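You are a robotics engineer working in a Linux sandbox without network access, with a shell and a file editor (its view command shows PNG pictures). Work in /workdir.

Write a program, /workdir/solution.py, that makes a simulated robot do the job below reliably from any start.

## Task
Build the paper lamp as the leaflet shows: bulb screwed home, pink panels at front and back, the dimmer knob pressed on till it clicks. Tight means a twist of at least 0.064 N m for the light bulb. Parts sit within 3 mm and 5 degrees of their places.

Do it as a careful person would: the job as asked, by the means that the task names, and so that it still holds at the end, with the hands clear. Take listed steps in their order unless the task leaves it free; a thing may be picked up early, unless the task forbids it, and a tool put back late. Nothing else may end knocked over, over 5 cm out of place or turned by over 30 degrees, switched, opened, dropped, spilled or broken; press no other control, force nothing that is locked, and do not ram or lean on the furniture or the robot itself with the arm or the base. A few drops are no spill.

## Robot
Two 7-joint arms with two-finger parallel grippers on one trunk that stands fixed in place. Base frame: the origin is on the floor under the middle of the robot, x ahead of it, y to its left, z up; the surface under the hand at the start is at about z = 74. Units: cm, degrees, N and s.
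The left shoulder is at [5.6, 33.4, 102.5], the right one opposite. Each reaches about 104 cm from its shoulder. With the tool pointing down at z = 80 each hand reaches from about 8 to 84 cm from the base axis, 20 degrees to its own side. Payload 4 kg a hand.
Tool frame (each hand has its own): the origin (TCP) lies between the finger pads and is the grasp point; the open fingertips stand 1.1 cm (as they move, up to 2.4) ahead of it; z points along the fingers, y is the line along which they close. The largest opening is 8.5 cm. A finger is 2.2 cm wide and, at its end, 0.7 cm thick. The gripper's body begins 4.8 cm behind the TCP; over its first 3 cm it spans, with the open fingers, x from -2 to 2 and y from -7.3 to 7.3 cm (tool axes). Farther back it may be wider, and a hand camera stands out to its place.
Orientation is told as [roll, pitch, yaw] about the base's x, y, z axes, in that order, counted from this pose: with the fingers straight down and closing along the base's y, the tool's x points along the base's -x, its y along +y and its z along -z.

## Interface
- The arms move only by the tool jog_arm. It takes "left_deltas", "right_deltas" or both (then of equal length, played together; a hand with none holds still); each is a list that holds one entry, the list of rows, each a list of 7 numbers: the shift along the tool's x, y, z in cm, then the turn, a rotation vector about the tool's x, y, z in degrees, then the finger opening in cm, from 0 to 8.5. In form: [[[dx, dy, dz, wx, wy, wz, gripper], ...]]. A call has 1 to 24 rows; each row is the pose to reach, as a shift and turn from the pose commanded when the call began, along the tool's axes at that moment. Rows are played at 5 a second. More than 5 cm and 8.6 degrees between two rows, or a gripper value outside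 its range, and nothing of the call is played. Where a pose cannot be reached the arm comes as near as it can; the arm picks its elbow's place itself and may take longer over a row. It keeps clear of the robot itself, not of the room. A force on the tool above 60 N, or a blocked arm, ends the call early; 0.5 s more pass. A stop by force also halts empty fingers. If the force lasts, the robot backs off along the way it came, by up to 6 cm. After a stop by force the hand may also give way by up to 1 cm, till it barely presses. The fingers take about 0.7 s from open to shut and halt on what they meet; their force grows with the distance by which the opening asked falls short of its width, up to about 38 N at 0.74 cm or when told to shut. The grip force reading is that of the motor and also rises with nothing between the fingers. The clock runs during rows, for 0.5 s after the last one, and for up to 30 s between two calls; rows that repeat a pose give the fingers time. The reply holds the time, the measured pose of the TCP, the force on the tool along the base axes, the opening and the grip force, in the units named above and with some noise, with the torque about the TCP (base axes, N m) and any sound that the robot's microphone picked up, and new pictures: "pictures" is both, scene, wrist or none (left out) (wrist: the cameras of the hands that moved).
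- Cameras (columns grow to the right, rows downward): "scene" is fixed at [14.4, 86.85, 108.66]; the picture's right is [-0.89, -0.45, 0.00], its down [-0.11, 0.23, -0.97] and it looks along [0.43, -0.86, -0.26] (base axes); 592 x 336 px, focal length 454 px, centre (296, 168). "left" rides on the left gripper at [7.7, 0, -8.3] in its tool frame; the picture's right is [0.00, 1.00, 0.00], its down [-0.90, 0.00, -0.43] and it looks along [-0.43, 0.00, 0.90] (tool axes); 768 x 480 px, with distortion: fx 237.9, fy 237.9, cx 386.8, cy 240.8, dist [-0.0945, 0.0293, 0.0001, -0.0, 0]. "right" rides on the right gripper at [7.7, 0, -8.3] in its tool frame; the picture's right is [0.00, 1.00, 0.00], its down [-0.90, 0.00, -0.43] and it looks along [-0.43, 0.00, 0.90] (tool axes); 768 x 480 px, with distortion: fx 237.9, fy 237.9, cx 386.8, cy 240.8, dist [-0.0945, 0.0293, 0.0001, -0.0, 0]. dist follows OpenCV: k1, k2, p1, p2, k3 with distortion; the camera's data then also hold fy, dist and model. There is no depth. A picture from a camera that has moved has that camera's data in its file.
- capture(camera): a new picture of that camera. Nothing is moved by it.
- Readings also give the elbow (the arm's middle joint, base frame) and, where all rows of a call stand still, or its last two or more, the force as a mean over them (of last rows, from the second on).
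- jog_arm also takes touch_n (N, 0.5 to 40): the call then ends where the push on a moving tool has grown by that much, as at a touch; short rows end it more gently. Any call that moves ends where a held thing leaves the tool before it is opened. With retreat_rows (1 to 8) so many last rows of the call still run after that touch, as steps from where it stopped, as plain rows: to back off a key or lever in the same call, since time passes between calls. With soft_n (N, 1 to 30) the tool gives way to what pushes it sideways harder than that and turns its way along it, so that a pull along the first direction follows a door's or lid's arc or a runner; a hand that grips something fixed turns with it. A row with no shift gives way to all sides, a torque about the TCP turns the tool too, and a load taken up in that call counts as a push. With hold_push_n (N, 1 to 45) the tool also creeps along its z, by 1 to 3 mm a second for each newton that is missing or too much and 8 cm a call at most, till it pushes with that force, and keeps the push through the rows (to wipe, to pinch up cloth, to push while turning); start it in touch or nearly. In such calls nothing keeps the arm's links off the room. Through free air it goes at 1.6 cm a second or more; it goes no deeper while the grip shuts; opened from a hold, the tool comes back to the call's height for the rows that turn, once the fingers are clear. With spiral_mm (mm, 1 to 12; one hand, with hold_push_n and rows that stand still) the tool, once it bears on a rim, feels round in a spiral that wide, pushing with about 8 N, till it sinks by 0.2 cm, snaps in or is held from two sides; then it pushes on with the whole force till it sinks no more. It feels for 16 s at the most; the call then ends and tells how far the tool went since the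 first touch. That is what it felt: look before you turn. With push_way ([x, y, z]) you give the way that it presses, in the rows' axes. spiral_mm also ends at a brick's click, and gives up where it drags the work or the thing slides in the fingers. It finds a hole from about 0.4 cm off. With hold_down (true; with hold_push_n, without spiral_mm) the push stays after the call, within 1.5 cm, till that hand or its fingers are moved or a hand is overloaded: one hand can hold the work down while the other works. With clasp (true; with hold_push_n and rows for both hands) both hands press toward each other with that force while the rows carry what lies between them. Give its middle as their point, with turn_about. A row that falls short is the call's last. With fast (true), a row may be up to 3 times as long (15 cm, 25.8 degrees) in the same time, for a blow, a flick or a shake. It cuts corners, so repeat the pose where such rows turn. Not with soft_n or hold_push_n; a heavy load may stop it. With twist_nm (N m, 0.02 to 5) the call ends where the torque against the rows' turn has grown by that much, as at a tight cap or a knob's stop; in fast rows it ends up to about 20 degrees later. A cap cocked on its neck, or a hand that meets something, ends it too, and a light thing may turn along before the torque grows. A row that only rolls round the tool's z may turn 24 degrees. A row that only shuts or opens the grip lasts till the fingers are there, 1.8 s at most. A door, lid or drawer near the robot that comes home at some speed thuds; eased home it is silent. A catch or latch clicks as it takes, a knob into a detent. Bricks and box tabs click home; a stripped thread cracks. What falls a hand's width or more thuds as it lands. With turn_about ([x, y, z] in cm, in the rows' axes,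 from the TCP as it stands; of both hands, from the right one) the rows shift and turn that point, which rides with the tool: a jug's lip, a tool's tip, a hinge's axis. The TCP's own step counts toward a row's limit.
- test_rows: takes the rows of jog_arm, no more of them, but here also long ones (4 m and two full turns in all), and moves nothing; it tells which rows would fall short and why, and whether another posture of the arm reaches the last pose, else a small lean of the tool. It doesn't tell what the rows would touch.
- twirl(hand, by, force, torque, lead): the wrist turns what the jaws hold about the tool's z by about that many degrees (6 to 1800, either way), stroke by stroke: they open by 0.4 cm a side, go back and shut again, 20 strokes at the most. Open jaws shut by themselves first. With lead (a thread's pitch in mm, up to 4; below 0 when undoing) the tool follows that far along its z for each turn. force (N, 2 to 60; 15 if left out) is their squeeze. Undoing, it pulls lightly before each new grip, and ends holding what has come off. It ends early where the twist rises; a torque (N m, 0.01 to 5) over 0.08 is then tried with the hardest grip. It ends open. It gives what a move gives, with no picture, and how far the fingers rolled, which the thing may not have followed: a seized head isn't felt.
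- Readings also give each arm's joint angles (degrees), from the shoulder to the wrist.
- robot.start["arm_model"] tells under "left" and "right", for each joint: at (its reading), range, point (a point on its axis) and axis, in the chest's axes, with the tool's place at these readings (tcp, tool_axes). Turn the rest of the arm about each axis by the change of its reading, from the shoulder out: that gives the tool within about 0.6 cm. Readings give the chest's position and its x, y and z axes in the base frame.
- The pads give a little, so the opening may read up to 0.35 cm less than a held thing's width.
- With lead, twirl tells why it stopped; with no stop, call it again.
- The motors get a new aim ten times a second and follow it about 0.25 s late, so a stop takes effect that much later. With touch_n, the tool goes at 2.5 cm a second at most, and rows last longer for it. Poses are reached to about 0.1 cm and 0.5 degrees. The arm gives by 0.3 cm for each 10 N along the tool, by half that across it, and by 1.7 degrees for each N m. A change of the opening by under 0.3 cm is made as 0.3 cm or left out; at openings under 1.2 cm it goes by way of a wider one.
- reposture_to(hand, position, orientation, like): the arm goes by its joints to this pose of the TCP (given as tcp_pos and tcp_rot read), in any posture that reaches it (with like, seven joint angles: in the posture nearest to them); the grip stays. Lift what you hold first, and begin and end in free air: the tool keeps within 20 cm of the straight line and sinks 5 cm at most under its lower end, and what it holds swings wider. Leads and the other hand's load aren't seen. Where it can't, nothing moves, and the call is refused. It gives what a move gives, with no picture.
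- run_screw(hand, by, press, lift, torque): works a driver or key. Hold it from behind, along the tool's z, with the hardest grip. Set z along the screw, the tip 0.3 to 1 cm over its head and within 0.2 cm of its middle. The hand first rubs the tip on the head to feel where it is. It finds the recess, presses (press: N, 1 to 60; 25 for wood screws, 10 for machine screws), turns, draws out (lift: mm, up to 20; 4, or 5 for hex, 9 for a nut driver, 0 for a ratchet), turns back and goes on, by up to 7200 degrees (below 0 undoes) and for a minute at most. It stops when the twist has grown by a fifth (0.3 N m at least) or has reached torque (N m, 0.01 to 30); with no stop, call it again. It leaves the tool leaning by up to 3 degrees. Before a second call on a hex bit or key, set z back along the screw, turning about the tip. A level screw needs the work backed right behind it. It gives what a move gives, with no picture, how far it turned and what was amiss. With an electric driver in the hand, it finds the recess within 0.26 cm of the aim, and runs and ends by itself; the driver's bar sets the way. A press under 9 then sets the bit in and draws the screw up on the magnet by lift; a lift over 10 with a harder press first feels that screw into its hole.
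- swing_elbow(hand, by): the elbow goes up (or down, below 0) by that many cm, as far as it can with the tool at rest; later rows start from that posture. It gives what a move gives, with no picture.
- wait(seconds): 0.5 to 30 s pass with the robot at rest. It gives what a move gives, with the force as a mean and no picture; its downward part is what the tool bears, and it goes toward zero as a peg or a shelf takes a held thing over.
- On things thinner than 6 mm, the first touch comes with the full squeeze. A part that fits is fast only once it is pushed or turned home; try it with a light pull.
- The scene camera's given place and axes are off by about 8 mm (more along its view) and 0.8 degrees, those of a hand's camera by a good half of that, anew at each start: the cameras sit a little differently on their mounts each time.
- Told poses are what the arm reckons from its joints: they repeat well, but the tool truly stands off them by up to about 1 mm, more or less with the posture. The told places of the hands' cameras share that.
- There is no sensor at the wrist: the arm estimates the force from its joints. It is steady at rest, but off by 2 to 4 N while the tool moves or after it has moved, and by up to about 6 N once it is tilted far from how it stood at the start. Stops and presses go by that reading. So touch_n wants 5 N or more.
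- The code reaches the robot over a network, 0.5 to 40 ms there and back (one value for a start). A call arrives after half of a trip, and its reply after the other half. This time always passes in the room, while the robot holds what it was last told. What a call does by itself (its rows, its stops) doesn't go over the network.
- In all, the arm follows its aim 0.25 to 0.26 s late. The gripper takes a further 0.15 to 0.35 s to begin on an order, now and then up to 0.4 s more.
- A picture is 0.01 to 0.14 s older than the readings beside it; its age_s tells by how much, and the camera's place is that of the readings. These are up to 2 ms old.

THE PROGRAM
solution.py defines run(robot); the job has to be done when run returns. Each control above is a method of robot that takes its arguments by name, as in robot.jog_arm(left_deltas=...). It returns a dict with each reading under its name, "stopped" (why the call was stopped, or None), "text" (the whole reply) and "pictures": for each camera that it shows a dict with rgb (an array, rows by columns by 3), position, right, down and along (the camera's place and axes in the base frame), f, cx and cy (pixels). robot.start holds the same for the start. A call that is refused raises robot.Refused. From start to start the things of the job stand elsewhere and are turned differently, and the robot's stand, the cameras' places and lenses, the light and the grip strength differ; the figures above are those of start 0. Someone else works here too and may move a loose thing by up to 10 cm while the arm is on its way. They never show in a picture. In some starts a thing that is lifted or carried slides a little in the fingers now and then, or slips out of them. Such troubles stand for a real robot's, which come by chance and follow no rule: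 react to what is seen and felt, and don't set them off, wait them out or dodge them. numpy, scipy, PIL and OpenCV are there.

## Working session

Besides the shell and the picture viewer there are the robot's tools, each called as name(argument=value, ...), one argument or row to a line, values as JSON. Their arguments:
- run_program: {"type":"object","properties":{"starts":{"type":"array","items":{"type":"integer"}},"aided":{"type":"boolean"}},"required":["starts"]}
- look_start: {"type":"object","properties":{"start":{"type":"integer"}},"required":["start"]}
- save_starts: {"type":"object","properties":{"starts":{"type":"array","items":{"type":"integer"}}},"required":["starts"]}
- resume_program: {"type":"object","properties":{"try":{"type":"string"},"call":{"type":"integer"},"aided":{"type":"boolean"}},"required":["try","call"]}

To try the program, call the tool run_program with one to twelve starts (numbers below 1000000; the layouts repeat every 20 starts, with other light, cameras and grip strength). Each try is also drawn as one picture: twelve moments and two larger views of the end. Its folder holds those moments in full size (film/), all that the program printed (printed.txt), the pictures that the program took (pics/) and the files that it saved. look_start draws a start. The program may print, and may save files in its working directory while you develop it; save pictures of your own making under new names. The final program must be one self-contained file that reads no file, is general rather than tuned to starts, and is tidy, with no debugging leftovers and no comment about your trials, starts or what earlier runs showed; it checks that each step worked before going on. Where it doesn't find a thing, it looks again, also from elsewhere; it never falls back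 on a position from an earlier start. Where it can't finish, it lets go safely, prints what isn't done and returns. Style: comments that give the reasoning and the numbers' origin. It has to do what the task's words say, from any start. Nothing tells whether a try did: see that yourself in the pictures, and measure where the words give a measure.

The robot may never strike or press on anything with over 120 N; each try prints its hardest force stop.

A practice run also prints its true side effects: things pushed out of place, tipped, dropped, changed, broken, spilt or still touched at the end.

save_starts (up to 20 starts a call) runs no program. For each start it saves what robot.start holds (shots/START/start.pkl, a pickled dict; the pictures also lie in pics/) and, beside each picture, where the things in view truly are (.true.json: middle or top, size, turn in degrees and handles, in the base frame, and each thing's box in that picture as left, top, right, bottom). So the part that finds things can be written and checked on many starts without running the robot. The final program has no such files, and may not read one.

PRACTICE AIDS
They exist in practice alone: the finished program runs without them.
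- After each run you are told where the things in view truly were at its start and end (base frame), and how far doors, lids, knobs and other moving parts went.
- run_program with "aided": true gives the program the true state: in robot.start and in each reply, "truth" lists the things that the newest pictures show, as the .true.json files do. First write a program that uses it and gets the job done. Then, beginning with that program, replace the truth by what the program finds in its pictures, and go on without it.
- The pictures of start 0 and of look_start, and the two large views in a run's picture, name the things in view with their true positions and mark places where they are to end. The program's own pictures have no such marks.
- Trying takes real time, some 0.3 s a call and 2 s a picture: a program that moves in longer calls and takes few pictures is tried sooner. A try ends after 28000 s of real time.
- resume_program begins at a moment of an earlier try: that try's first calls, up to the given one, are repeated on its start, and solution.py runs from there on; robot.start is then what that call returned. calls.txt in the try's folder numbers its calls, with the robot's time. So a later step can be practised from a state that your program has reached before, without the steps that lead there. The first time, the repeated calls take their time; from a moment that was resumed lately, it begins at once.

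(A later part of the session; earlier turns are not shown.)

```bash
cd /workdir && cat dev/wrap.py dev/lg.sh dev/dbg.py dev/p1.py; ls runs/021_start147 runs/021_start143; ls runs/021_start143/* | head -30
```

```text
# ---- development logging (not part of the final file)
import pickle as _pickle, time as _time, traceback as _tb
np.set_printoptions(precision=2, suppress=True, linewidth=200)
_LOG = []
_T0 = _time.process_time()
_OUT = []
_print = print


def print(*a):
    _OUT.append(' '.join(str(x) for x in a))


_run = run
_look = Hand.look
_B = []


def _logged_look(self):
    view = _look(self)
    b = self.bench
    _LOG.append(dict(arm=self.name, jpg=cv2.imencode('.png', view.rgb.astype(np.uint8))[1], lens=view.lens, tool=view.tool, mount=self.mount,
                     hands=[(h.pose, h.reading('opening')) for h in b.hands], t=b.state['time_s'], call=b.robot.n, truth=b.robot.truth,
                     things=[(t.name, [k for k, v in globals().items() if v is t.shape][0], t.pose, t.carrier.name if t.carrier else None) for t in b.things]))
    view.index = len(_LOG) - 1
    print('   look', view.index, self.name, 'call', b.robot.n, 't', b.state['time_s'], self.swing.round(1), 'q', np.round(self.reading('joint angles')).astype(int), self.wrist_angles(self.pose).round(), 'elbow', round(self.reading('elbow')[2]))
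    return view


Hand.look = _logged_look


_S = [0, 0]
_fit, _fit_from, _anchor, _align = fit, fit_from, anchor, align


def fit(*a, **k):
    _S[0] = _fit(*a, **k)
    return _S[0]


def fit_from(*a, **k):
    _S[0] = _fit_from(*a, **k)
    return _S[0]


def align(*a, **k):
    _S[1] = _align(*a, **k)
    return _S[1]


def _trace(cls, name, before=None, after=None):
    inner = getattr(cls, name) if cls else globals()[name]

    def outer(*a, **k):
        memo = before(*a) if before else None
        try:
            result = inner(*a, **k)
        except Setback:
            print('  ! in', name, 'support %.2f' % _S[0])
            raise
        if after:
            after(result, memo, *a)
        return result
    setattr(cls, name, outer) if cls else globals().__setitem__(name, outer)


def _seen(t):
    s = t.part.carrier if t.kind in (POSTS, PANELS) else t.part
    return s and s.pose


def _truth(b, part):
    key = part.name.split()[-1]
    seen = {(tuple(x['centre']), x['yaw'], x['tilt']) for l in _LOG[-6:] for x in l['truth'] or () if key in x['name'] and 'holder' not in x['name']}
    c = carry(part.pose, part.shape.middle)
    return sorted(seen, key=lambda x: norm(x[0] - c))[:1]


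_trace(Bench, 'find', after=lambda r, m, b, t, *a: print('found', t.name, to_six(t.pose)))
_trace(Bench, 'calibrate', lambda b, h: h.mount, lambda r, m, b, h: print('calibrated', h.name, '%.2f' % _S[1], to_six(inv(m) @ h.mount), to_six(b.plinth.pose)))
_trace(Bench, 'sort_panels', after=lambda r, m, b: print('pink', np.array([pinkness(p, b.views, b.things) for p in b.panels])))
_trace(Bench, 'mount', lambda b, p, s: print('==', p.name))
_trace(Bench, 'lay_out', lambda b, p, s: print('  lay out', p.name))
_trace(Hand, 'take_working_posture', lambda h: print('  posture', h.name, np.round(h.reading('joint angles'))))
_trace(Bench, 'take_stock', after=lambda r, m, b, p, *a: print('  stock', p.name, '%.2f' % _S[0], carry(p.pose, p.shape.middle), 'lean %.0f' % lean(p.pose), 'views', len(b.views), _truth(b, p)))
_trace(None, 'locate_among', after=lambda r, m, *a: print('  among', r, '%.2f' % _S[0]))
_trace(Bench, 'view_lamp', after=lambda r, m, b, h: print('  lamp %.2f %.2f' % tuple(_S), to_six(b.plinth.pose)))
_trace(Bench, 'screw_bulb', after=lambda r, m, b: print('  bulb home %.2f' % _S[0], to_six(b.bulb.local)))
_trace(Bench, 'press_knob', after=lambda r, m, b: print('  press', b.heard))
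_trace(Transfer, 'plan', after=lambda r, m, t, *a: print('  plan', *((t.hand.name, t.hand.swing_at(t.part.pose @ t.grasp), t.hand.swing_at(t.place.pose @ t.grasp), 'grasp', to_six(t.grasp).round(1)) if r else ('NONE', len(t.options())))))
_trace(Transfer, 'look_at_part', _seen, lambda r, m, t: m is None or print('  near %.2f' % _S[0], to_six(inv(m) @ _seen(t))))
_trace(Transfer, 'gauge', lambda t: t.part.local, lambda r, m, t: print('  gauge %.2f' % _S[0], to_six(t.part.local @ inv(m)), 'off', to_six(inv(t.place.pose) @ t.part.pose)))
_trace(Transfer, 'sink', lambda t: print('  peck', to_six(inv(t.place.pose) @ t.part.pose), t.hand.reading('force')), lambda r, m, t: print('    sunk', r, '%.2f' % t.height(), t.hand.reading('force')))
_trace(Transfer, 'is_seated', lambda t: print('  check %.2f' % _S[0], to_six(inv(t.place.pose) @ t.part.pose)))
_trace(Transfer, 'set_down', lambda t, p: print('  set down', to_six(p)))


class _Proxy:
    def __init__(self, robot):
        self.r, self.start, self.Refused, self.n, self.truth = robot, robot.start, robot.Refused, 0, None

    def __getattr__(self, name):
        def call(**k):
            try:
                o = getattr(self.r, name)(**k)
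            except self.r.Refused as e:
                print('   REFUSED', name, str(e)[:300])
                raise
            finally:
                self.n += 1
            if o.get('truth'):
                self.truth = o['truth']
            if name == 'test_rows':
                if any('fall short' in x for x in o):
                    print('   short:', o['text'][:260])
            elif name != 'capture':
                extra = [l[:160] for l in o['text'].split('\n') if not l.startswith(('left_', 'right_', 'chest', 'time_s', 'truth', 'stops so far')) and l.strip() and 'joints allow' not in l]
                if extra:
                    print('   [%d %.0fs %s]' % (self.n, o['time_s'], name), extra)
                    if 'left the tool' in o['text']:
                        print('   AT', o['left_tcp_pos'], o['left_opening'], o['right_tcp_pos'], o['right_opening'])
            return o
        return call


def run(robot):
    t0, c0 = _time.time(), _time.process_time()
    proxy = _Proxy(robot)
    try:
        _run(proxy)
    except Exception:
        print(_tb.format_exc())
    print('calls', proxy.n, 'pictures', len(_LOG), 'real', round(_time.time() - t0), 'cpu', round(_time.process_time() - c0))
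    open('debug.txt', 'w').write('\n'.join(_OUT) + '\n')
    _print('\n'.join(l[:200] for l in [l for l in _OUT if l.startswith('Setback')] + _OUT[-2:]))
    _pickle.dump(_LOG, open('log.pkl', 'wb'))
#!/bin/bash
# compact log: lg.sh RUN_DIR [from-pattern]
sed -e 's/  */ /g' -e 's/\[ /[/g' -e 's/ \]/]/g' -e "s/stopped in row \([0-9]*\) ([a-z]* hand): the force on the tool changed by.*/touch \1/" /workdir/runs/$1/debug.txt | grep -v -e "touch [0-9]*$" -e "\['stops so far: [0-9]*'\]" | cut -c1-${W:-150}
import sys,pickle,glob,os
src=''.join(open(f).read() for f in sorted(glob.glob('/workdir/src/[a-z]_*.py')))
exec(compile(src,'lib','exec'))
np.set_printoptions(precision=2,suppress=True,linewidth=200)
def loadlog(n): return pickle.load(open(sorted(glob.glob('/workdir/runs/%03d_*'%n))[0]+'/log.pkl','rb'))
MOUNT0={'right':to_pose([7.782,0.036,-8.304,-20.32,-19.898,88.581]),'left':to_pose([7.965,0.49,-8.278,-20.879,-19.613,88.282])}
def oldview(l):
    t=tool_pose(l['p'],*l['rot']);return View(l['pic'],t,MOUNT0[l['arm']],[Thing('hand',hand_shape(float(l['g'])),t)])
def draw(view,things,others=(),crop=None,zoom=2,hand=False,reach=2):
    im=cv2.resize(np.clip(255*(view.rgb[...,::-1]/255)**.8,0,255).astype(np.uint8),None,fx=zoom,fy=zoom,interpolation=cv2.INTER_CUBIC)
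    allp=[]
    def dot(p,c):
        for q in p:
            if abs(q).max()<5000: cv2.circle(im,(int((q[0]+.5)*zoom*16-8),int((q[1]+.5)*zoom*16-8)),16,c,-1,cv2.LINE_AA,4)
    for t in things:
        placed=inv(view.pose)@t.pose
        pts,_,out,_,_=t.shape.edges(inv(placed)[:3,3]);oth=[o for o in list(others)+list(things) if o is not t]
        ok=view.shows(carry(t.pose,pts+.06*out),oth);p=view.pixels(carry(placed,pts[ok]));dot(p,(0,0,255));allp.append(p)
        if reach: dot(view.match(t.shape,placed,reach,oth)[1],(0,255,255))
    if hand:
        for h in view.hands:
            for s in h.shape.solids:
                s2=Solid(s.corners,.15);P=carry(inv(view.pose)@h.pose,s2.points);dot(view.pixels(P[P[:,2]>1]),(255,255,0))
    if crop:
        p=np.vstack(allp);c=((p.min(0)+p.max(0))/2*zoom).astype(int) if len(p) else np.array([384,240])*zoom
        w,h=crop;x0=int(np.clip(c[0]-w//2,0,im.shape[1]-w));y0=int(np.clip(c[1]-h//2,0,im.shape[0]-h));im=im[y0:y0+h,x0:x0+w]
    return im[::-1,::-1].copy()
def sheet(ims,cols,f='/workdir/tmp/a.png'):
    ims=list(ims)
    while len(ims)%cols: ims.append(ims[0]*0)
    cv2.imwrite(f,np.vstack([np.hstack(ims[i:i+cols]) for i in range(0,len(ims),cols)]))
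def load(name): return pickle.load(open(glob.glob('/workdir/runs/%s/log.pkl'%name)[0],'rb'))
def lview(l,mount=None):
    f,cx,cy,dist=l['lens']
    pic=dict(f=f,cx=cx,cy=cy,dist=dist,rgb=cv2.imdecode(l['jpg'],1))
    return View(pic,l['tool'],l['mount'] if mount is None else mount,[Thing('hand',hand_shape(min(8.5,g)),p) for p,g in l['hands']])
def lthings(l): return [Thing(n,globals()[s],p) for n,s,p,c in l["things"]]
def draw(view,things,others=(),crop=None,zoom=2,hand=False,reach=2,label=''):
    im=cv2.resize(np.clip(255*(view.rgb[...,::-1]/255)**.8,0,255).astype(np.uint8),None,fx=zoom,fy=zoom,interpolation=cv2.INTER_CUBIC)
    allp=[np.zeros((0,2))]
    def dot(p,c):
        for q in p:
            if abs(q).max()<5000: cv2.circle(im,(int((q[0]+.5)*zoom*16-8),int((q[1]+.5)*zoom*16-8)),16 if zoom>1 else 8,c,-1,cv2.LINE_AA,4)
    for t in things:
        oth=list(others)+[x for x in things if x not in others]
        p=view.pixels(carry(inv(view.pose)@t.pose,view.expects(t,oth)[0]));dot(p,(0,0,255));allp.append(p)
        if reach:
            m=view.match(t,reach,oth);dot(m[1][m[3]],(0,255,255));dot(m[1][~m[3]],(255,128,0))
    if hand:
        for h in view.hands:
            for s in h.shape.solids:
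                s2=Solid(s.corners,.15);P=carry(inv(view.pose)@h.pose,s2.points);dot(view.pixels(P[P[:,2]>1]),(255,255,0))
    if crop:
        p=np.vstack(allp);c=((p.min(0)+p.max(0))/2*zoom).astype(int) if len(p) else np.array([384,240])*zoom
        w,h=crop;x0=int(np.clip(c[0]-w//2,0,im.shape[1]-w));y0=int(np.clip(c[1]-h//2,0,im.shape[0]-h));im=im[y0:y0+h,x0:x0+w]
    im=im[::-1,::-1].copy()
    cv2.putText(im,str(label),(4,16),0,.55,(255,255,255),2);cv2.putText(im,str(label),(4,16),0,.55,(0,0,0),1)
    return im
def topview(things,f='/workdir/tmp/a.png',extra=()):
    im=np.full((520,900,3),255,np.uint8)
    px=lambda P:np.c_[450-P[:,1]*8,520-(P[:,0]-22)*8].astype(np.int32)
    for t in things:
        for s in t.shape.solids: cv2.polylines(im,[cv2.convexHull(px(carry(t.pose,s.corners)))],True,(0,0,0))
    for P in extra:
        for x,y,z,r in P: cv2.circle(im,tuple(map(int,px(np.array([[x,y]]))[0])),int(r*8),(0,0,255))
    return im
exec(open('/workdir/dev/dbg.py').read())
class R:
    Refused=Exception
    def __init__(s,st): s.start=st
def bench_from(l):
    st=pickle.load(open('/workdir/shots/0/start.pkl','rb'));b=Bench(R(st))
    kinds={'BULB':BULBS,'KNOB':KNOBS,'POST':POSTS,'PANEL':PANELS,'FRAME':FRAMES,'LID':LIDS}
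    b.things=[]
    for n,s,p,c in l['things']:
        t=Part(n,kinds[s],p) if s in kinds else Thing(n,globals()[s],p)
        b.things.append(t)
        if s=='PLINTH': b.plinth=t;b.table=p[2,3]-PLINTH_THICK
    return b
runs/021_start143:
calls.txt
debug.txt
film.png
printed.txt
solution.py

runs/021_start147:
calls.txt
debug.txt
film.png
printed.txt
solution.py
runs/021_start143/calls.txt
runs/021_start143/debug.txt
runs/021_start143/film.png
runs/021_start143/printed.txt
runs/021_start143/solution.py
```

```bash
cd /workdir && W=190 dev/lg.sh 021_start147 | grep -n -e "==" -e "plan" -e "left call" -e posture -e short -e Setback -e Stopped | tail -100
```

```text
92: short: left hand would fall short: row 12, 13 (row 12: joint 6, 7 at its end (1 is at the shoulder); short by 1.5 cm and 4.0 degrees; another posture of the arm reaches the last pose)
93: short: left hand would fall short: row 12, 13 (row 12: joint 6, 7 at its end (1 is at the shoulder); short by 1.5 cm and 4.0 degrees; another posture of the arm reaches the last pose)
94: short: left hand would fall short: row 12, 13 (row 12: joint 6, 7 at its end (1 is at the shoulder); short by 1.5 cm and 4.0 degrees; another posture of the arm reaches the last pose)
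95: short: left hand would fall short: row 12, 13 (row 12: joint 6, 7 at its end (1 is at the shoulder); short by 1.5 cm and 4.0 degrees; another posture of the arm reaches the last pose)
96: short: left hand would fall short: row 12, 13 (row 12: joint 6, 7 at its end (1 is at the shoulder); short by 1.5 cm and 4.0 degrees; another posture of the arm reaches the last pose)
97: short: left hand would fall short: row 12, 13 (row 12: joint 6, 7 at its end (1 is at the shoulder); short by 1.5 cm and 4.0 degrees; another posture of the arm reaches the last pose)
98: short: left hand would fall short: row 12, 13 (row 12: joint 6, 7 at its end (1 is at the shoulder); short by 1.5 cm and 4.0 degrees; another posture of the arm reaches the last pose)
99: short: left hand would fall short: row 12, 13 (row 12: joint 6, 7 at its end (1 is at the shoulder); short by 1.5 cm and 4.0 degrees; another posture of the arm reaches the last pose)
100: short: left hand would fall short: row 12, 13 (row 12: joint 6, 7 at its end (1 is at the shoulder); short by 1.5 cm and 4.0 degrees; another posture of the arm reaches the last pose)
101: short: left hand would fall short: row 12 (row 12: joint 7 at its end (1 is at the shoulder); short by 2.0 cm and 1.0 degrees; another posture of the arm reaches the last pose)
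102: short: left hand would fall short: row 12, 13 (row 12: joint 6, 7 at its end (1 is at the shoulder); short by 1.5 cm and 3.0 degrees; another posture of the arm reaches the last pose)
103: short: left hand would fall short: row 12, 13 (row 12: joint 6, 7 at its end (1 is at the shoulder); short by 1.5 cm and 3.0 degrees; another posture of the arm reaches the last pose)
104: short: left hand would fall short: row 12, 13 (row 12: joint 6, 7 at its end (1 is at the shoulder); short by 1.5 cm and 3.0 degrees; another posture of the arm reaches the last pose)
105: short: left hand would fall short: row 12, 13 (row 12: joint 6, 7 at its end (1 is at the shoulder); short by 1.5 cm and 3.0 degrees; another posture of the arm reaches the last pose)
106: short: left hand would fall short: row 13, 15, 16, 17, 18, 19, 20, 21, 22, 23, 24 (row 13: joint 7 at its end (1 is at the shoulder); short by 1.0 cm and 1.0 degrees; another posture of the
107: short: left hand would fall short: row 12, 13 (row 12: joint 6, 7 at its end (1 is at the shoulder); short by 1.5 cm and 3.0 degrees; another posture of the arm reaches the last pose)
108: plan left [39.95 -19.63 76.59 0. 0. 180.89] [43.68 0.03 79.4 0.03 -0.01 179.8] grasp [0. -0. 2.7 -180. 0. 0.]
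109: look 40 left call 215 t 355.7 [40. -19.7 83.6 -0.2 -0. 181.2] q [35 67 -63 59 -124 -80 93] [71. -76.] elbow 119
111: look 41 left call 218 t 358.4 [39.8 -19.6 80.1 -0.2 0.1 180.7] q [35 70 -62 61 -122 -77 92] [67. -77.] elbow 117
113: look 42 left call 229 t 372.2 [43.7 -0. 82.7 -0.2 0.3 179.9] q [7 60 -66 91 -122 -69 95] [56. -71.] elbow 124
117: look 44 left call 233 t 375.9 [43.6 -0. 80.7 0.2 -0.3 179.4] q [8 61 -65 92 -120 -67 93] [54. -72.] elbow 123
123: look 46 left call 239 t 383.5 [43.6 -0. 86.5 -0.2 -3.3 180.] q [7 54 -68 92 -124 -70 93] [58. -74.] elbow 127
127: look 48 left call 247 t 390.2 [43.7 0. 82.3 -0.1 0.3 150.] q [6 63 -71 91 -119 -72 122] [56. -41.] elbow 122
132:== post
133: short: left hand would fall short: row 7, 8, 9, 10, 11, 12, 13, 14 (row 7: joint 6, 7 at its end (1 is at the shoulder); short by 2.4 cm and 6.0 degrees; another posture of the arm reaches 
134: short: left hand would fall short: row 7, 8, 9, 10, 11, 12, 13, 14 (row 7: joint 6, 7 at its end (1 is at the shoulder); short by 2.4 cm and 6.0 degrees; another posture of the arm reaches 
135: short: left hand would fall short: row 7, 8, 9, 10, 11, 12, 13, 14, 15, 16, 17, 18, 19, 20, 21, 22, 23, 24 (row 7: joint 6, 7 at its end (1 is at the shoulder); short by 2.7 cm and 7.0 degr
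136: short: left hand would fall short: row 17, 18, 19, 20, 21, 22, 23, 24 (row 17: joint 7 at its end (1 is at the shoulder); short by 0.6 cm and 7.0 degrees; another posture of the arm reaches
137: plan left [60.72 17.39 89.37 0.07 0.24 270.4] [58.09 -5.25 89.89 0.03 0.03 179.83] grasp [0. 0. 13.3 -180. 0. 0.]
138: look 50 left call 271 t 413.3 [60.8 17.4 96.4 -0.1 0.2 270.1] q [-7 48 -52 64 -144 -83 51] [80. -124.] elbow 131
140: look 51 left call 274 t 416.1 [60.8 17.3 93. -0. 0.2 270.] q [-7 50 -51 67 -142 -79 50] [76. -126.] elbow 130
142: look 52 left call 285 t 429.0 [58. -5.2 93.9 0. 0. 179.7] q [20 63 -64 43 -127 -94 123] [87. -49.] elbow 122
146: look 54 left call 294 t 436.5 [58. -5.2 92. 0.6 0.3 179.7] q [20 64 -64 44 -126 -93 122] [86. -49.] elbow 121
152: look 56 left call 305 t 449.2 [58. -5.3 96.9 0.3 -0.1 179.7] q [22 62 -64 37 -126 -98 125] [93. -47.] elbow 123
156:== post
157: short: left hand would fall short: row 7, 8, 9, 10, 11, 12, 13, 14, 15 (row 7: joint 6, 7 at its end (1 is at the shoulder); short by 2.6 cm and 8.0 degrees; another posture of the arm reac
158: short: left hand would fall short: row 7, 8, 9, 10, 11, 12, 13, 14, 15 (row 7: joint 6, 7 at its end (1 is at the shoulder); short by 2.5 cm and 9.0 degrees; another posture of the arm reac
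159: plan left [60.77 22.58 89.48 0.09 0.15 270.18] [58.17 5.27 89.83 0. 0.04 179.84] grasp [0. 0. 13.3 -180. 0. 0.]
160: look 58 left call 315 t 455.6 [61. 22.6 96.5 0.3 0.2 270.] q [-14 48 -56 66 -141 -84 54] [80. -120.] elbow 131
162: look 59 left call 318 t 458.5 [60.7 22.5 93. -0.2 0.4 270.4] q [-14 50 -55 70 -140 -79 52] [75. -122.] elbow 130
164: look 60 left call 329 t 472.3 [58.2 5.3 94. 0. 0.1 179.5] q [3 59 -69 61 -127 -89 123] [80. -45.] elbow 125
168: look 62 left call 333 t 476.2 [58. 5.2 91.9 -0.1 -0.2 179.8] q [2 60 -69 64 -126 -86 121] [76. -47.] elbow 124
174: look 64 left call 344 t 488.8 [58. 5.2 96.6 0. 0.2 179.3] q [4 57 -70 58 -128 -92 124] [83. -44.] elbow 126
178:== post
179: short: left hand would fall short: row 5, 6, 7, 8, 9, 10, 11, 12, 13, 14 (row 5: joint 6, 7 at its end (1 is at the shoulder); short by 0.5 cm and 2.0 degrees; another posture of the arm re
180: short: left hand would fall short: row 5, 6, 7, 8, 9, 10, 11, 12, 13, 14 (row 5: joint 6, 7 at its end (1 is at the shoulder); short by 0.5 cm and 2.0 degrees; another posture of the arm re
181: short: left hand would fall short: row 5, 6, 7, 8, 9, 10, 11, 12, 13, 14, 15, 16, 17, 18, 19, 20, 21, 22, 23, 24 (row 5: joint 6, 7 at its end (1 is at the shoulder); short by 0.5 cm and 2.
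182: plan left [60.7 27.76 89.49 0.04 0.19 270.21] [47.62 -5.17 89.85 0.11 -0.06 179.72] grasp [0. 0. 13.3 -180. 0. 0.]
183: look 66 left call 355 t 496.8 [60.7 27.8 96.6 -0.1 -0. 270.3] q [-20 47 -56 69 -142 -82 58] [78. -116.] elbow 131
185: look 67 left call 358 t 499.5 [60.6 27.8 92.9 0.5 0. 270.2] q [-20 49 -55 73 -140 -78 56] [73. -118.] elbow 130
187: look 68 left call 370 t 517.0 [47.6 -5.1 94. -0.1 0.1 179.8] q [14 57 -71 68 -128 -87 105] [76. -62.] elbow 126
191: look 70 left call 379 t 524.5 [47.9 -5.1 91.9 0. 0.5 179.9] q [14 58 -70 69 -127 -85 105] [74. -62.] elbow 125
197: look 72 left call 388 t 535.5 [47.8 -5.2 96.9 -0. 0.5 180.3] q [15 55 -71 64 -129 -91 106] [81. -61.] elbow 127
201:== post
202: plan left [60.66 33. 89.5 0.06 0.11 180.23] [47.74 5.24 89.86 0.08 -0.06 179.73] grasp [0. 0. 13.3 -180. 0. 0.]
203: look 74 left call 394 t 539.5 [60.8 33. 96.4 -0.1 0.3 180.2] q [-30 57 -77 69 -126 -91 144] [78. -20.] elbow 126
205: look 75 left call 397 t 542.3 [60.7 33. 93. -0.2 -0.1 180.2] q [-32 58 -76 74 -124 -87 143] [73. -22.] elbow 125
207: look 76 left call 408 t 556.0 [47.7 5.2 93.9 -0.3 -0.2 179.7] q [-2 52 -74 83 -130 -82 108] [70. -58.] elbow 129
211: look 78 left call 414 t 561.5 [47.6 5.1 91.9 0.1 -0.7 179.9] q [-2 53 -73 86 -128 -79 106] [67. -60.] elbow 128
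217: look 80 left call 421 t 570.8 [47.6 5.1 97. 0.1 -0.3 179.5] q [-2 50 -75 80 -132 -85 109] [75. -57.] elbow 130
221:== white panel
222: short: left hand would fall short: row 8, 9 (row 8: joint 6, 7 at its end (1 is at the shoulder); short by 2.0 cm and 4.0 degrees; another posture of the arm reaches the last pose)
223: short: left hand would fall short: row 8, 9 (row 8: joint 6, 7 at its end (1 is at the shoulder); short by 2.0 cm and 4.0 degrees; another posture of the arm reaches the last pose)
224: short: left hand would fall short: row 8, 9 (row 8: joint 6, 7 at its end (1 is at the shoulder); short by 2.0 cm and 4.0 degrees; another posture of the arm reaches the last pose)
225: short: left hand would fall short: row 8, 9 (row 8: joint 6, 7 at its end (1 is at the shoulder); short by 2.0 cm and 4.0 degrees; another posture of the arm reaches the last pose)
226: short: left hand would fall short: row 8, 9 (row 8: joint 6, 7 at its end (1 is at the shoulder); short by 2.0 cm and 4.0 degrees; another posture of the arm reaches the last pose)
227: plan NONE 5
228: short: left hand would fall short: row 8, 9 (row 8: joint 6, 7 at its end (1 is at the shoulder); short by 2.0 cm and 4.0 degrees; another posture of the arm reaches the last pose)
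229: short: left hand would fall short: row 8, 9 (row 8: joint 6, 7 at its end (1 is at the shoulder); short by 2.0 cm and 4.0 degrees; another posture of the arm reaches the last pose)
230: short: left hand would fall short: row 8, 9 (row 8: joint 6, 7 at its end (1 is at the shoulder); short by 2.0 cm and 4.0 degrees; another posture of the arm reaches the last pose)
231: short: left hand would fall short: row 8, 9 (row 8: joint 6, 7 at its end (1 is at the shoulder); short by 2.0 cm and 4.0 degrees; another posture of the arm reaches the last pose)
232: short: left hand would fall short: row 8, 9 (row 8: joint 6, 7 at its end (1 is at the shoulder); short by 2.0 cm and 4.0 degrees; another posture of the arm reaches the last pose)
233: plan NONE 5
234: short: left hand would fall short: row 8, 9 (row 8: joint 6, 7 at its end (1 is at the shoulder); short by 2.0 cm and 4.0 degrees; another posture of the arm reaches the last pose)
235: short: left hand would fall short: row 8, 9 (row 8: joint 6, 7 at its end (1 is at the shoulder); short by 2.0 cm and 4.0 degrees; another posture of the arm reaches the last pose)
236: short: left hand would fall short: row 8, 9 (row 8: joint 6, 7 at its end (1 is at the shoulder); short by 2.0 cm and 4.0 degrees; another posture of the arm reaches the last pose)
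237: short: left hand would fall short: row 8, 9 (row 8: joint 6, 7 at its end (1 is at the shoulder); short by 2.0 cm and 4.0 degrees; another posture of the arm reaches the last pose)
238: short: left hand would fall short: row 8, 9 (row 8: joint 6, 7 at its end (1 is at the shoulder); short by 2.0 cm and 4.0 degrees; another posture of the arm reaches the last pose)
239: plan NONE 5
240: short: left hand would fall short: row 8, 9 (row 8: joint 6, 7 at its end (1 is at the shoulder); short by 2.0 cm and 4.0 degrees; another posture of the arm reaches the last pose)
241: short: left hand would fall short: row 8, 9 (row 8: joint 6, 7 at its end (1 is at the shoulder); short by 2.0 cm and 4.0 degrees; another posture of the arm reaches the last pose)
242: short: left hand would fall short: row 8, 9 (row 8: joint 6, 7 at its end (1 is at the shoulder); short by 2.0 cm and 4.0 degrees; another posture of the arm reaches the last pose)
243: short: left hand would fall short: row 8, 9 (row 8: joint 6, 7 at its end (1 is at the shoulder); short by 2.0 cm and 4.0 degrees; another posture of the arm reaches the last pose)
244: short: left hand would fall short: row 8, 9 (row 8: joint 6, 7 at its end (1 is at the shoulder); short by 2.0 cm and 4.0 degrees; another posture of the arm reaches the last pose)
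245: plan NONE 5
246: short: left hand would fall short: row 8, 9 (row 8: joint 6, 7 at its end (1 is at the shoulder); short by 2.0 cm and 4.0 degrees; another posture of the arm reaches the last pose)
247: short: left hand would fall short: row 8, 9 (row 8: joint 6, 7 at its end (1 is at the shoulder); short by 2.0 cm and 4.0 degrees; another posture of the arm reaches the last pose)
248: short: left hand would fall short: row 8, 9 (row 8: joint 6, 7 at its end (1 is at the shoulder); short by 2.0 cm and 4.0 degrees; another posture of the arm reaches the last pose)
249: short: left hand would fall short: row 8, 9 (row 8: joint 6, 7 at its end (1 is at the shoulder); short by 2.0 cm and 4.0 degrees; another posture of the arm reaches the last pose)
250: short: left hand would fall short: row 8, 9 (row 8: joint 6, 7 at its end (1 is at the shoulder); short by 2.0 cm and 4.0 degrees; another posture of the arm reaches the last pose)
251: plan NONE 5
252: short: left hand would fall short: row 8, 9 (row 8: joint 6, 7 at its end (1 is at the shoulder); short by 2.0 cm and 4.0 degrees; another posture of the arm reaches the last pose)
253: short: left hand would fall short: row 8, 9 (row 8: joint 6, 7 at its end (1 is at the shoulder); short by 2.0 cm and 4.0 degrees; another posture of the arm reaches the last pose)
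254: short: left hand would fall short: row 8, 9 (row 8: joint 6, 7 at its end (1 is at the shoulder); short by 2.0 cm and 4.0 degrees; another posture of the arm reaches the last pose)
255: short: left hand would fall short: row 8, 9 (row 8: joint 6, 7 at its end (1 is at the shoulder); short by 2.0 cm and 4.0 degrees; another posture of the arm reaches the last pose)
256: short: left hand would fall short: row 8, 9 (row 8: joint 6, 7 at its end (1 is at the shoulder); short by 2.0 cm and 4.0 degrees; another posture of the arm reaches the last pose)
257: plan NONE 5
258:Stopped: neither hand has a clear way with the white panel. Not done: white panels, pink panels, top frame, lid.
259: short: left hand would fall short: row 8, 9 (row 8: joint 6, 7 at its end (1 is at the shoulder); short by 2.0 cm and 4.0 degrees; another posture of the arm reaches the last pose)
260: short: left hand would fall short: row 8, 9 (row 8: joint 6, 7 at its end (1 is at the shoulder); short by 2.0 cm and 4.0 degrees; another posture of the arm reaches the last pose)
```

```bash
cd /workdir && cat src/c_view.py src/d_find.py
```

```text
# --------------------------------------------------------------------------------- seeing

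def ramp(value, zero, one):
    return np.clip((value - zero) / (one - zero), 0, 1)


def sample(image, pixels):
    """The image's values at a table of places (rows x columns x 2)."""
    return cv2.remap(image, pixels.astype(np.float32), None, cv2.INTER_LINEAR,
                     borderMode=cv2.BORDER_REPLICATE)


def materials(rgb):
    """How much each pixel looks like each material, from 0 to 1.

    Colours are taken as log ratios to the green table in the same picture, which removes the
    camera's cast and exposure. As (redder, bluer, brighter) the kit's materials lie at: dark
    wood (0.5, -0.1, -0.6), light wood (0.38, -0.16, 0.2), white (0.24, 0.14, 0.5), brass
    (0.5, -1.0, -0.3), pink (0.64, 0.22, -0.1), and the black gripper at (0.24, 0.12, -1.1).
    """
    logs = np.log(cv2.GaussianBlur(rgb, (0, 0), 0.8) + 4)
    logs[..., 0] -= logs[..., 1]
    logs[..., 2] -= logs[..., 1]
    table = (logs[..., 0] < -0.1) & (logs[..., 2] < 0) & (logs[..., 1] > 4)
    usual = (-0.23, 4.85, -0.19)
    logs -= np.median(logs[table], axis=0) if table.sum() > 2000 else usual
    red, bright, blue = np.moveaxis(logs.astype(np.float32), -1, 0)
    wood = ramp(red, 0.24, 0.33) * ramp(blue, -0.7, -0.5)
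    return {"table": ramp(red, 0.18, 0.1) * ramp(blue, -0.45, -0.3),
            "dark": wood * ramp(bright - 2.5 * (red - 0.4) - 2 * np.maximum(blue, 0), -0.15, -0.4),
            "light": wood * ramp(bright - 2.5 * (red - 0.4), -0.55, -0.3) * ramp(blue, 0.02, -0.06),
            "white": ramp(red, 0.08, 0.16) * ramp(red, 0.4, 0.32) * ramp(blue, -0.08, 0.0)
            * ramp(bright, -0.5, -0.1),
            "brass": ramp(red, 0.1, 0.25) * ramp(blue, -0.4, -0.6),
            "pink": ramp(red, 0.45, 0.55) * ramp(blue, 0.0, 0.1) * ramp(bright, -0.9, -0.6)}


class View:
    """One picture of a hand's camera, with the tool's pose and the hands that show in it."""

    def __init__(self, picture, tool, mount, hands):
        self.lens = picture["f"], picture["cx"], picture["cy"], picture["dist"]
        self.tool, self.pose, self.hands = tool, tool @ mount, hands
        self.rgb = picture["rgb"].astype(np.float32)
        self.looks = materials(self.rgb)

    def pixels(self, points):
        """Projects points that are given in the camera's frame."""
        f, cx, cy, (k1, k2, p1, p2, k3) = self.lens
        depth = np.maximum(points[..., 2], 0.01)
        x, y = points[..., 0] / depth, points[..., 1] / depth
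        r = x * x + y * y
        scale = 1 + r * (k1 + r * (k2 + r * k3))
        return np.stack([f * (x * scale + 2 * p1 * x * y + p2 * (r + 2 * x * x)) + cx,
                         f * (y * scale + p1 * (r + 2 * y * y) + 2 * p2 * x * y) + cy], -1)

    def shows(self, points, things=()):
        """Which points lie in the picture and are hidden by neither a hand nor the things."""
        u, v = self.pixels(carry(inv(self.pose), points)).T
        seen = (np.minimum(u, v) > 5) & (u < self.rgb.shape[1] - 6) & (v < self.rgb.shape[0] - 6)
        for thing in (*self.hands, *things):
            back = inv(thing.pose)
            eye, targets = carry(back, self.pose[:3, 3]), carry(back, points[seen])
            to_middle = thing.shape.middle - eye
            near = norm(np.cross(unit(targets - eye), to_middle), axis=1) < thing.shape.radius
            if near.any():
                seen[np.flatnonzero(seen)[near]] = ~thing.shape.blocks(eye, targets[near])
        return seen

    def share(self, material, points, things):
        """The share of the visible points that show the material, and how many are visible."""
        points = points[self.shows(points, things)]
        if not len(points):
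            return 0.0, 0
        pixels = self.pixels(carry(inv(self.pose), points))
        return sample(self.looks[material], pixels[None]).mean(), len(points)

    def expects(self, thing, things):
        """The thing's edge samples that this view should show, as Shape.edges gives them."""
        pose = thing.pose
        edges = thing.shape.edges(carry(inv(pose), self.pose[:3, 3]))
        points, tangents, out = edges[:3]
        seen = self.shows(carry(pose, points + 0.06 * out), [t for t in things if t is not thing])
        sight = unit(carry(inv(pose), self.pose[:3, 3]) - points)
        seen &= norm(np.cross(sight, tangents), axis=1) > 0.15      # not seen end on
        return [column[seen] for column in edges]

    def in_sight(self, thing, things):
        """The share of the thing's edges that this view should show."""
        whole = thing.shape.edges(carry(inv(thing.pose), self.pose[:3, 3]))[0]
        return len(self.expects(thing, things)[0]) / max(len(whole), 1)

    def match(self, thing, reach, things):
        """Looks for the thing's edges within `reach` pixels of where they should be. Gives the
        model's points, the pixels found, the edges' normals in the picture, which of them are
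        clear edges of the right material, and how many samples were looked for."""
        points, tangents, out, darker, material = self.expects(thing, things)
        placed = inv(self.pose) @ thing.pose
        pixels = self.pixels(carry(placed, points))
        if not len(points):
            return points, pixels, pixels, darker, 0
        along = unit(self.pixels(carry(placed, points + 0.01 * tangents)) - pixels)
        across = along[:, ::-1] * (-1, 1)
        outward = self.pixels(carry(placed, points + 0.01 * out)) - pixels
        across *= np.where((across * outward).sum(1) < 0, -1, 1)[:, None]

        steps = np.arange(-reach - 3, reach + 3.1, 0.5)
        lines = pixels[:, None] + steps[None, :, None] * across[:, None]
        colour = sum(sample(self.rgb, lines + k * along[:, None]) for k in (-1, 0, 1)) / 3
        slope = 2 * gaussian_filter1d(colour, 1.3, axis=1, order=1)
        strength = norm(slope, axis=2)
        like = np.zeros_like(strength)
        for name in set(material):
            like[material == name] = sample(self.looks[name], lines[material == name])
        inner, outer = np.roll(like, 4, 1), np.roll(like, -4, 1)
        # The right edge is a near, strong one that has the part's material on its inner side.
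        worth = np.sqrt(strength) * (0.2 + inner) * (1.3 - 0.7 * outer)
        worth *= np.exp(-0.5 * (steps / reach) ** 2) * (np.abs(steps) <= reach)
        worth *= (strength > np.roll(strength, 1, 1)) & (strength >= np.roll(strength, -1, 1))
        worth *= (strength > 2.5) & (~darker[:, None] | (slope.sum(2) < 0))
        rows, best = np.arange(len(points)), np.maximum(worth.argmax(1), 1)
        before, peak, after = (strength[rows, best + k] for k in (-1, 0, 1))
        offset = steps[best] + 0.25 * (before - after) / np.minimum(before - 2 * peak + after, -1e-6)
        good = worth[rows, best] > 0
        # Grain makes faint edges everywhere; they help a fit along but prove nothing.
        telling = (inner[rows, best] > 0.2) & ((peak > 7) | (outer[rows, best] < 0.2))
        return (points[good], (pixels + offset[:, None] * across)[good], across[good],
                telling[good], len(points))


def align(pairs, place, spread, reaches, things):
    """Fits unknowns so that the edges of things fall on those in the pictures.

    `pairs` lists (view, thing); place(x) puts views and things where the unknowns say; `spread`
    is how far each unknown is expected to lie from zero. Returns the support: the share of the
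    expected edges that were found, in the right colour, within a pixel of the fit.
    """
    x, spread = np.zeros(len(spread)), np.maximum(spread, 1e-4)

    def misses(guess, found):
        place(guess)
        return np.concatenate([
            ((view.pixels(carry(inv(view.pose) @ thing.pose, points)) - pixels) * across).sum(1)
            for (view, thing), (points, pixels, across, *_) in zip(pairs, found)])

    for reach in reaches:
        place(x)
        found = [view.match(thing, reach, things) for view, thing in pairs]
        miss = misses(x, found)
        slopes = np.stack([misses(x + step, found) - miss for step in 1e-3 * np.eye(len(x))], 1) / 1e-3
        step = np.zeros(len(x))
        for scale in np.geomspace(reach, max(0.4, reach / 5), 8):
            # Cauchy weights that narrow step by step, so that foreign edges lose their pull.
            weights = 2 / (1 + ((miss + slopes @ step) / scale) ** 2) / max(1, reach / 3)
            normal = slopes.T @ (slopes * weights[:, None]) + np.diag(spread ** -2.0)
            step = -np.linalg.solve(normal, slopes.T @ (weights * miss) + x / spread ** 2)
        x = x + step
    hits = (np.abs(misses(x, found)) < 1) & np.concatenate([entry[3] for entry in found])
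    return hits.sum() / max(sum(entry[4] for entry in found), 15)


def with_riders(thing, things):
    return [thing] + [t for t in things if t.carrier is thing and t.stands_true]


def fit(views, thing, things, spread, pivot=None):
    """Moves a thing to where the views show it, and returns the support. `spread` is along and
    about the axes of `pivot`, which is the thing's own pose unless given. A narrow search is
    preferred to a wide one, which can be caught by shading or by the thing's neighbours."""
    pivot = thing.pose if pivot is None else pivot
    rest = inv(pivot) @ thing.pose
    pairs = list(itertools.product(views, with_riders(thing, things)))

    def place(six):
        thing.pose = pivot @ to_pose(six) @ rest

    fits = [(align(pairs, place, spread, reaches, things), thing.local, bonus)
            for reaches, bonus in (((4, 2, 2), 0.08), ((12, 6, 3, 2, 2), 0))]
    support, thing.local, _ = max(fits, key=lambda entry: entry[0] + entry[2])
    return support


def fit_from(starts, views, thing, things, spread, pivot=None):
    """Fits a thing from one pose after another, leaves it at the best fit and returns that
    support. The likeliest start comes first; a later one must win by more than the noise."""
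    best, local = 0.0, thing.local
    for thing.pose in starts:
        support = fit(views, thing, things, spread, pivot)
        if support > best + 0.03:
            best, local = support, thing.local
        if best > 0.9:
            break
    thing.local = local
    return best


def anchor(view, thing, things):
    """Moves a view so that it shows a thing where that is taken to be, and returns the support.
    This removes what the two arms disagree by: up to 0.25 cm and half a degree."""
    pivot = thing.pose
    rest = inv(pivot) @ view.pose

    def place(six):
        view.pose = pivot @ to_pose(six) @ rest

    pairs = [(view, t) for t in with_riders(thing, things)]
    return align(pairs, place, (0.3, 0.3, 0.2, 0.3, 0.3, 0.6), (6, 3, 2, 2), things)


# -------------------------------------------------------------------------------- finding

CELL = 0.4                                  # the maps' grid: the knob is six cells wide
WORK_AREA = ((20, 86), (-58, 58))           # what the arms reach of the table
ON_TABLE = (1.0, 1.0, 0.05, 0.1, 0.1, 6.0)  # how far a thing that rests flat may be off a guess
FOUND = 0.55    # the support that tells a thing from a look-alike; a clear view gives 0.8 to 1
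GLIMPSED = 0.3  # the support that tells it is still where it was, even if half of it is in shade

# How each loose thing rests on the table: its pose there, the height at which it shows its
# footprint, the turns that make a difference, and its colour. The bulb lies on globe and cap.
RESTS = {PLINTH: (shift(z=PLINTH_THICK), PLINTH_THICK, range(0, 360, 6), "dark"),
         LEAFLET: (turn(y=27), 0.0, range(-40, 41, 4), "white"),
         HOLDER: (shift(z=HOLDER_THICK), HOLDER_THICK, range(0, 360, 5), "light"),
         RACK: (shift(z=RACK_THICK), RACK_THICK, range(0, 180, 6), "light"),
         FRAME: (shift(), FRAME_THICK, range(0, 90, 6), "dark"),
         LID: (shift(z=LID_LIP), 1.0, range(0, 90, 8), "light"),
         BULB: (shift(z=GLOBE) @ turn(y=78), GLOBE, range(0, 360, 15), "white"),
         KNOB: (shift(), 1.2, range(1), "brass")}
# All the colours that each thing shows.
COLOURS = {**{shape: {rest[3]} for shape, rest in RESTS.items()},
           POST: {"dark"}, LID: {"light", "dark"}, PANEL: {"light", "white", "pink"},
           LEAFLET: {"dark", "light", "white", "brass"}}


def evidence(views, colour, height, things):
    """A map of the plane at a height: 1 where it shows the colour, -1 where it is bare.

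    A cell is bare if any view sees the table through it; a tall thing in front can hide the
    colour from some views, but one that sees it is enough."""
    xs, ys = (np.arange(*span, CELL) for span in WORK_AREA)
    points = np.stack(np.meshgrid(xs, ys, [height]), -1)[:, :, 0]
    coloured, bare = np.zeros((2, *points.shape[:2]), np.float32)
    for view in views:
        pixels = view.pixels(carry(inv(view.pose), points))
        seen = view.shows(points.reshape(-1, 3), things).reshape(bare.shape)
        bare = np.maximum(bare, seen * sample(view.looks["table"], pixels))
        coloured = np.maximum(coloured, seen * sample(view.looks[colour], pixels))
    return coloured * (1 - bare) - bare


def guesses(shape, views, table, things, count=6):
    """The places on the table at which the shape's footprint, with a bare ring around it,
    matches the views best."""
    rest, height, angles, colour = RESTS[shape]
    seen = evidence(views, colour, table + height, things)
    half = int((norm(carry(rest, shape.corners)[:, :2], axis=1).max() + 2) / CELL)
    steps = np.arange(-half, half + 1) * CELL
    floor = np.stack(np.meshgrid(steps, steps, [-1.0]), -1).reshape(-1, 3)
    inside = shape.blocks(carry(inv(rest), 1e4 * UP), carry(inv(rest), floor))
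    inside = inside.reshape(len(steps), -1).astype(np.float32)
    ring = cv2.dilate(inside, np.ones((7, 7))) - inside
    kernel = inside / inside.sum() - 0.7 * ring / ring.sum()
    kernels = (cv2.warpAffine(kernel, cv2.getRotationMatrix2D((half, half), -angle, 1), kernel.shape)
               for angle in angles)
    scores = np.array([cv2.filter2D(seen, -1, turned, borderType=cv2.BORDER_REPLICATE)
                       for turned in kernels])
    for _ in range(count):
        index, row, column = np.unravel_index(scores.argmax(), scores.shape)
        if scores[index, row, column] < 0.45:       # a clear view scores 1.7
            return
        place = shift(WORK_AREA[0][0] + column * CELL, WORK_AREA[1][0] + row * CELL, table)
        yield place @ turn(z=angles[index]), scores[index, row, column]
        alike = np.abs((np.array(angles) - angles[index] + 180) % 360 - 180) < 40
        scores[alike, max(0, row - 6):row + 7, max(0, column - 6):column + 7] = 0


def best_views(views, thing, things):
    """The two views that show most of the thing's edges, and from near; the better one last."""
    def worth(view):
        return len(view.expects(thing, things)[0]) / norm(view.pose[:3, 3] - thing.pose[:3, 3])
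    return sorted(views, key=worth)[-2:]


def confirm(thing, views, things, spread=ON_TABLE):
    """Tells whether the views show a thing about where it is taken to be, and refines that."""
    before, views = thing.pose, best_views(views, thing, things)
    if min(fit([view], thing, things, spread, shift(*before[:3, 3])) for view in views) < FOUND:
        thing.pose = before
        return False
    return True


def pinkness(panel, views, things):
    """The share of pink in what the views show of a panel's paper."""
    paper = carry(panel.pose, list(itertools.product((-3, -1, 1, 3), (0,), np.arange(3, 12.6))))
    others = [thing for thing in things if thing is not panel]
    pink = count = 0
    for view in views:
        if abs(unit(view.pose[:3, 3] - paper[0]) @ panel.pose[:3, 1]) > 0.2:    # not edge on
            share, seen = view.share("pink", paper, others)
            pink, count = pink + share * seen, count + seen
    return pink / max(count, 5)


def locate(thing, views, table, things, spread=ON_TABLE):
    """Searches the table for a thing and moves it to the best fit. Tells whether that is good
    enough; if not, the thing stays where it was."""
    others = [t for t in things if thing not in (t, t.carrier)]
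    # What stands on the plinth hides some of its footprint and edges.
    clear = 0.6 if thing.shape is PLINTH and len(others) < len(things) - 1 else 1.0
    panels = [t for t in things if t.carrier is thing and thing.shape is RACK]
    rest, before = RESTS[thing.shape][0], (thing.carrier, thing.local)
    thing.carrier, best = None, (0.0, None)
    for place, score in guesses(thing.shape, views, table, others):
        thing.pose = place @ rest
        # One view at a time, since the two arms can disagree by a pixel or two.
        for view in best_views(views, thing, things):
            support = fit([view], thing, things, spread, pivot=thing.pose @ inv(rest))
            merit = (support * min(score / clear / 1.2, 1)
                     * ramp(view.in_sight(thing, things) / clear, 0.2, 0.55))
            if panels:      # the kit's box has the rack's colour, but nothing pink in it
                merit *= ramp(max(pinkness(panel, views, things) for panel in panels), 0, 0.3)
            best = max(best, (merit, thing.pose), key=lambda entry: entry[0])
    # White patches of the leaflet can pass for three quarters of a bulb.
    found = best[0] >= (0.78 if thing.shape is BULB else FOUND)
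    thing.carrier, thing.local = (None, best[1]) if found else before
    return found


def fullness(shape, views, grid, things):
    """How much the views agree that the shape fills each of the points, from -1 to 1. Colour that
    a known thing behind could account for says little; the wrong colour in one view rules it out."""
    colours, votes, voters = COLOURS[shape], np.zeros(len(grid)), np.ones(len(grid))
    alike = [thing for thing in things if COLOURS[thing.shape] & colours]
    alive = np.arange(len(grid))
    for view in views:
        seen = alive[view.shows(grid[alive], things)]
        eye = view.pose[:3, 3]
        column, row = view.pixels(carry(inv(view.pose), grid[seen])).round().astype(int).T
        # Widened by two pixels, which the views can disagree by.
        like = cv2.dilate(np.max([view.looks[colour] for colour in colours], 0), np.ones((4, 4)))
        green = cv2.erode((view.looks["table"] > 0.5).astype(np.uint8), np.ones((9, 9)))
        table = cv2.fillConvexPoly(0 * green, cv2.convexHull(cv2.findNonZero(green)), 1)
        unexplained = view.shows(eye + 3 * (grid[seen] - eye), alike)
        votes[seen] += np.where(like[row, column] < 0.3, -4,
                                table[row, column] * np.where(unexplained, 1, 0.2))
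        voters[seen] += 1
        alive = alive[votes[alive] > -5]
    value = np.clip(votes / voters, -1, 1)
    for thing in things:
        value[alive[thing.shape.gap(carry(inv(thing.pose), grid[alive])) < 0]] = -1
    return value


def filled_poses(shape, views, spot, table, things):
    """Poses of a fallen shape near a spot, the likeliest first. They are drawn at random and
    bettered until the shape's edges lie in space that looks filled."""
    rng, cell = np.random.default_rng(), 0.5
    size, corner = (112, 112, 38), np.r_[spot[:2] - 56 * cell, table]
    grid = corner + cell * np.indices(size).reshape(3, -1).T
    value = fullness(shape, views, grid, things)
    edges = np.vstack([solid.points for solid in shape.solids[:len(shape.outlined) or None]])
    edges = 0.95 * (rng.permutation(edges)[:80] - shape.middle)

    def score(places, turns):
        points = places[:, None] + edges @ turns.as_matrix().transpose(0, 2, 1)
        return map_coordinates(value.reshape(size), np.moveaxis(points - corner, -1, 0) / cell,
                               order=1, mode="grid-constant", cval=-1).mean(1)

    weights = np.maximum(value, 1e-3) ** 3
    places = rng.choice(grid, 20000, p=weights / weights.sum())
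    # Posts and panels land any way up, the other parts nearly as they rest on the table.
    rest, tumble = (RESTS[shape][0], 0.1) if shape in RESTS else (np.eye(4), 2.0)
    turns = (Rotation.from_rotvec(rng.uniform(0, 2 * np.pi, (len(places), 1)) * UP)
             * Rotation.from_rotvec(rng.normal(0, tumble, places.shape))
             * Rotation.from_matrix(rest[:3, :3]))
    scores = score(places, turns)
    for count, step in zip(np.geomspace(2000, 60, 70).astype(int), np.geomspace(1.5, 0.1, 70)):
        kept = np.argsort(-scores)[:count]
        places, turns, scores = places[kept], turns[kept], scores[kept]
        new_places = places + rng.normal(0, step, (count, 3))
        new_turns = Rotation.from_rotvec(rng.normal(0, step / shape.radius, (count, 3))) * turns
        new_scores = score(new_places, new_turns)
        better = new_scores > scores
        places[better], scores[better] = new_places[better], new_scores[better]
        turns = Rotation.from_quat(np.where(better[:, None], new_turns.as_quat(), turns.as_quat()))
    for index in np.argsort(-scores)[::6]:
        pose = shift(*places[index]) @ turn(*turns[index].as_rotvec(degrees=True))
        if shape not in RESTS and pose[2, 2] < 0:       # their two ends are alike
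            pose = pose @ turn(x=180)
        yield pose @ shift(*-shape.middle)


def poses_in_slot(slot):
    """How a part may stand that has dropped onto its slot: in it, maybe slid along it, or on its
    rim, where a panel leans on its neighbour by about 25 degrees."""
    return [slot @ shift(slide, 0, height) @ turn(x=tilt)
            for height, tilt in ((0, 0), (RACK_DEPTH, 0), (RACK_DEPTH, 25), (RACK_DEPTH, -25))
            for slide in (0, -0.8, 0.8)]


def locate_among(poses, thing, views, things, least=FOUND):
    """Tells whether the views together show a thing, which may stand or lean anyhow, near one
    of the poses. If they do not, it stays where it was taken to be."""
    before = thing.carrier, thing.local
    thing.pass_to(None)
    found = fit_from(poses, views, thing, things, (0.7, 0.7, 0.7, 8, 8, 8)) >= least
    if not found:
        thing.carrier, thing.local = before
    return found
```

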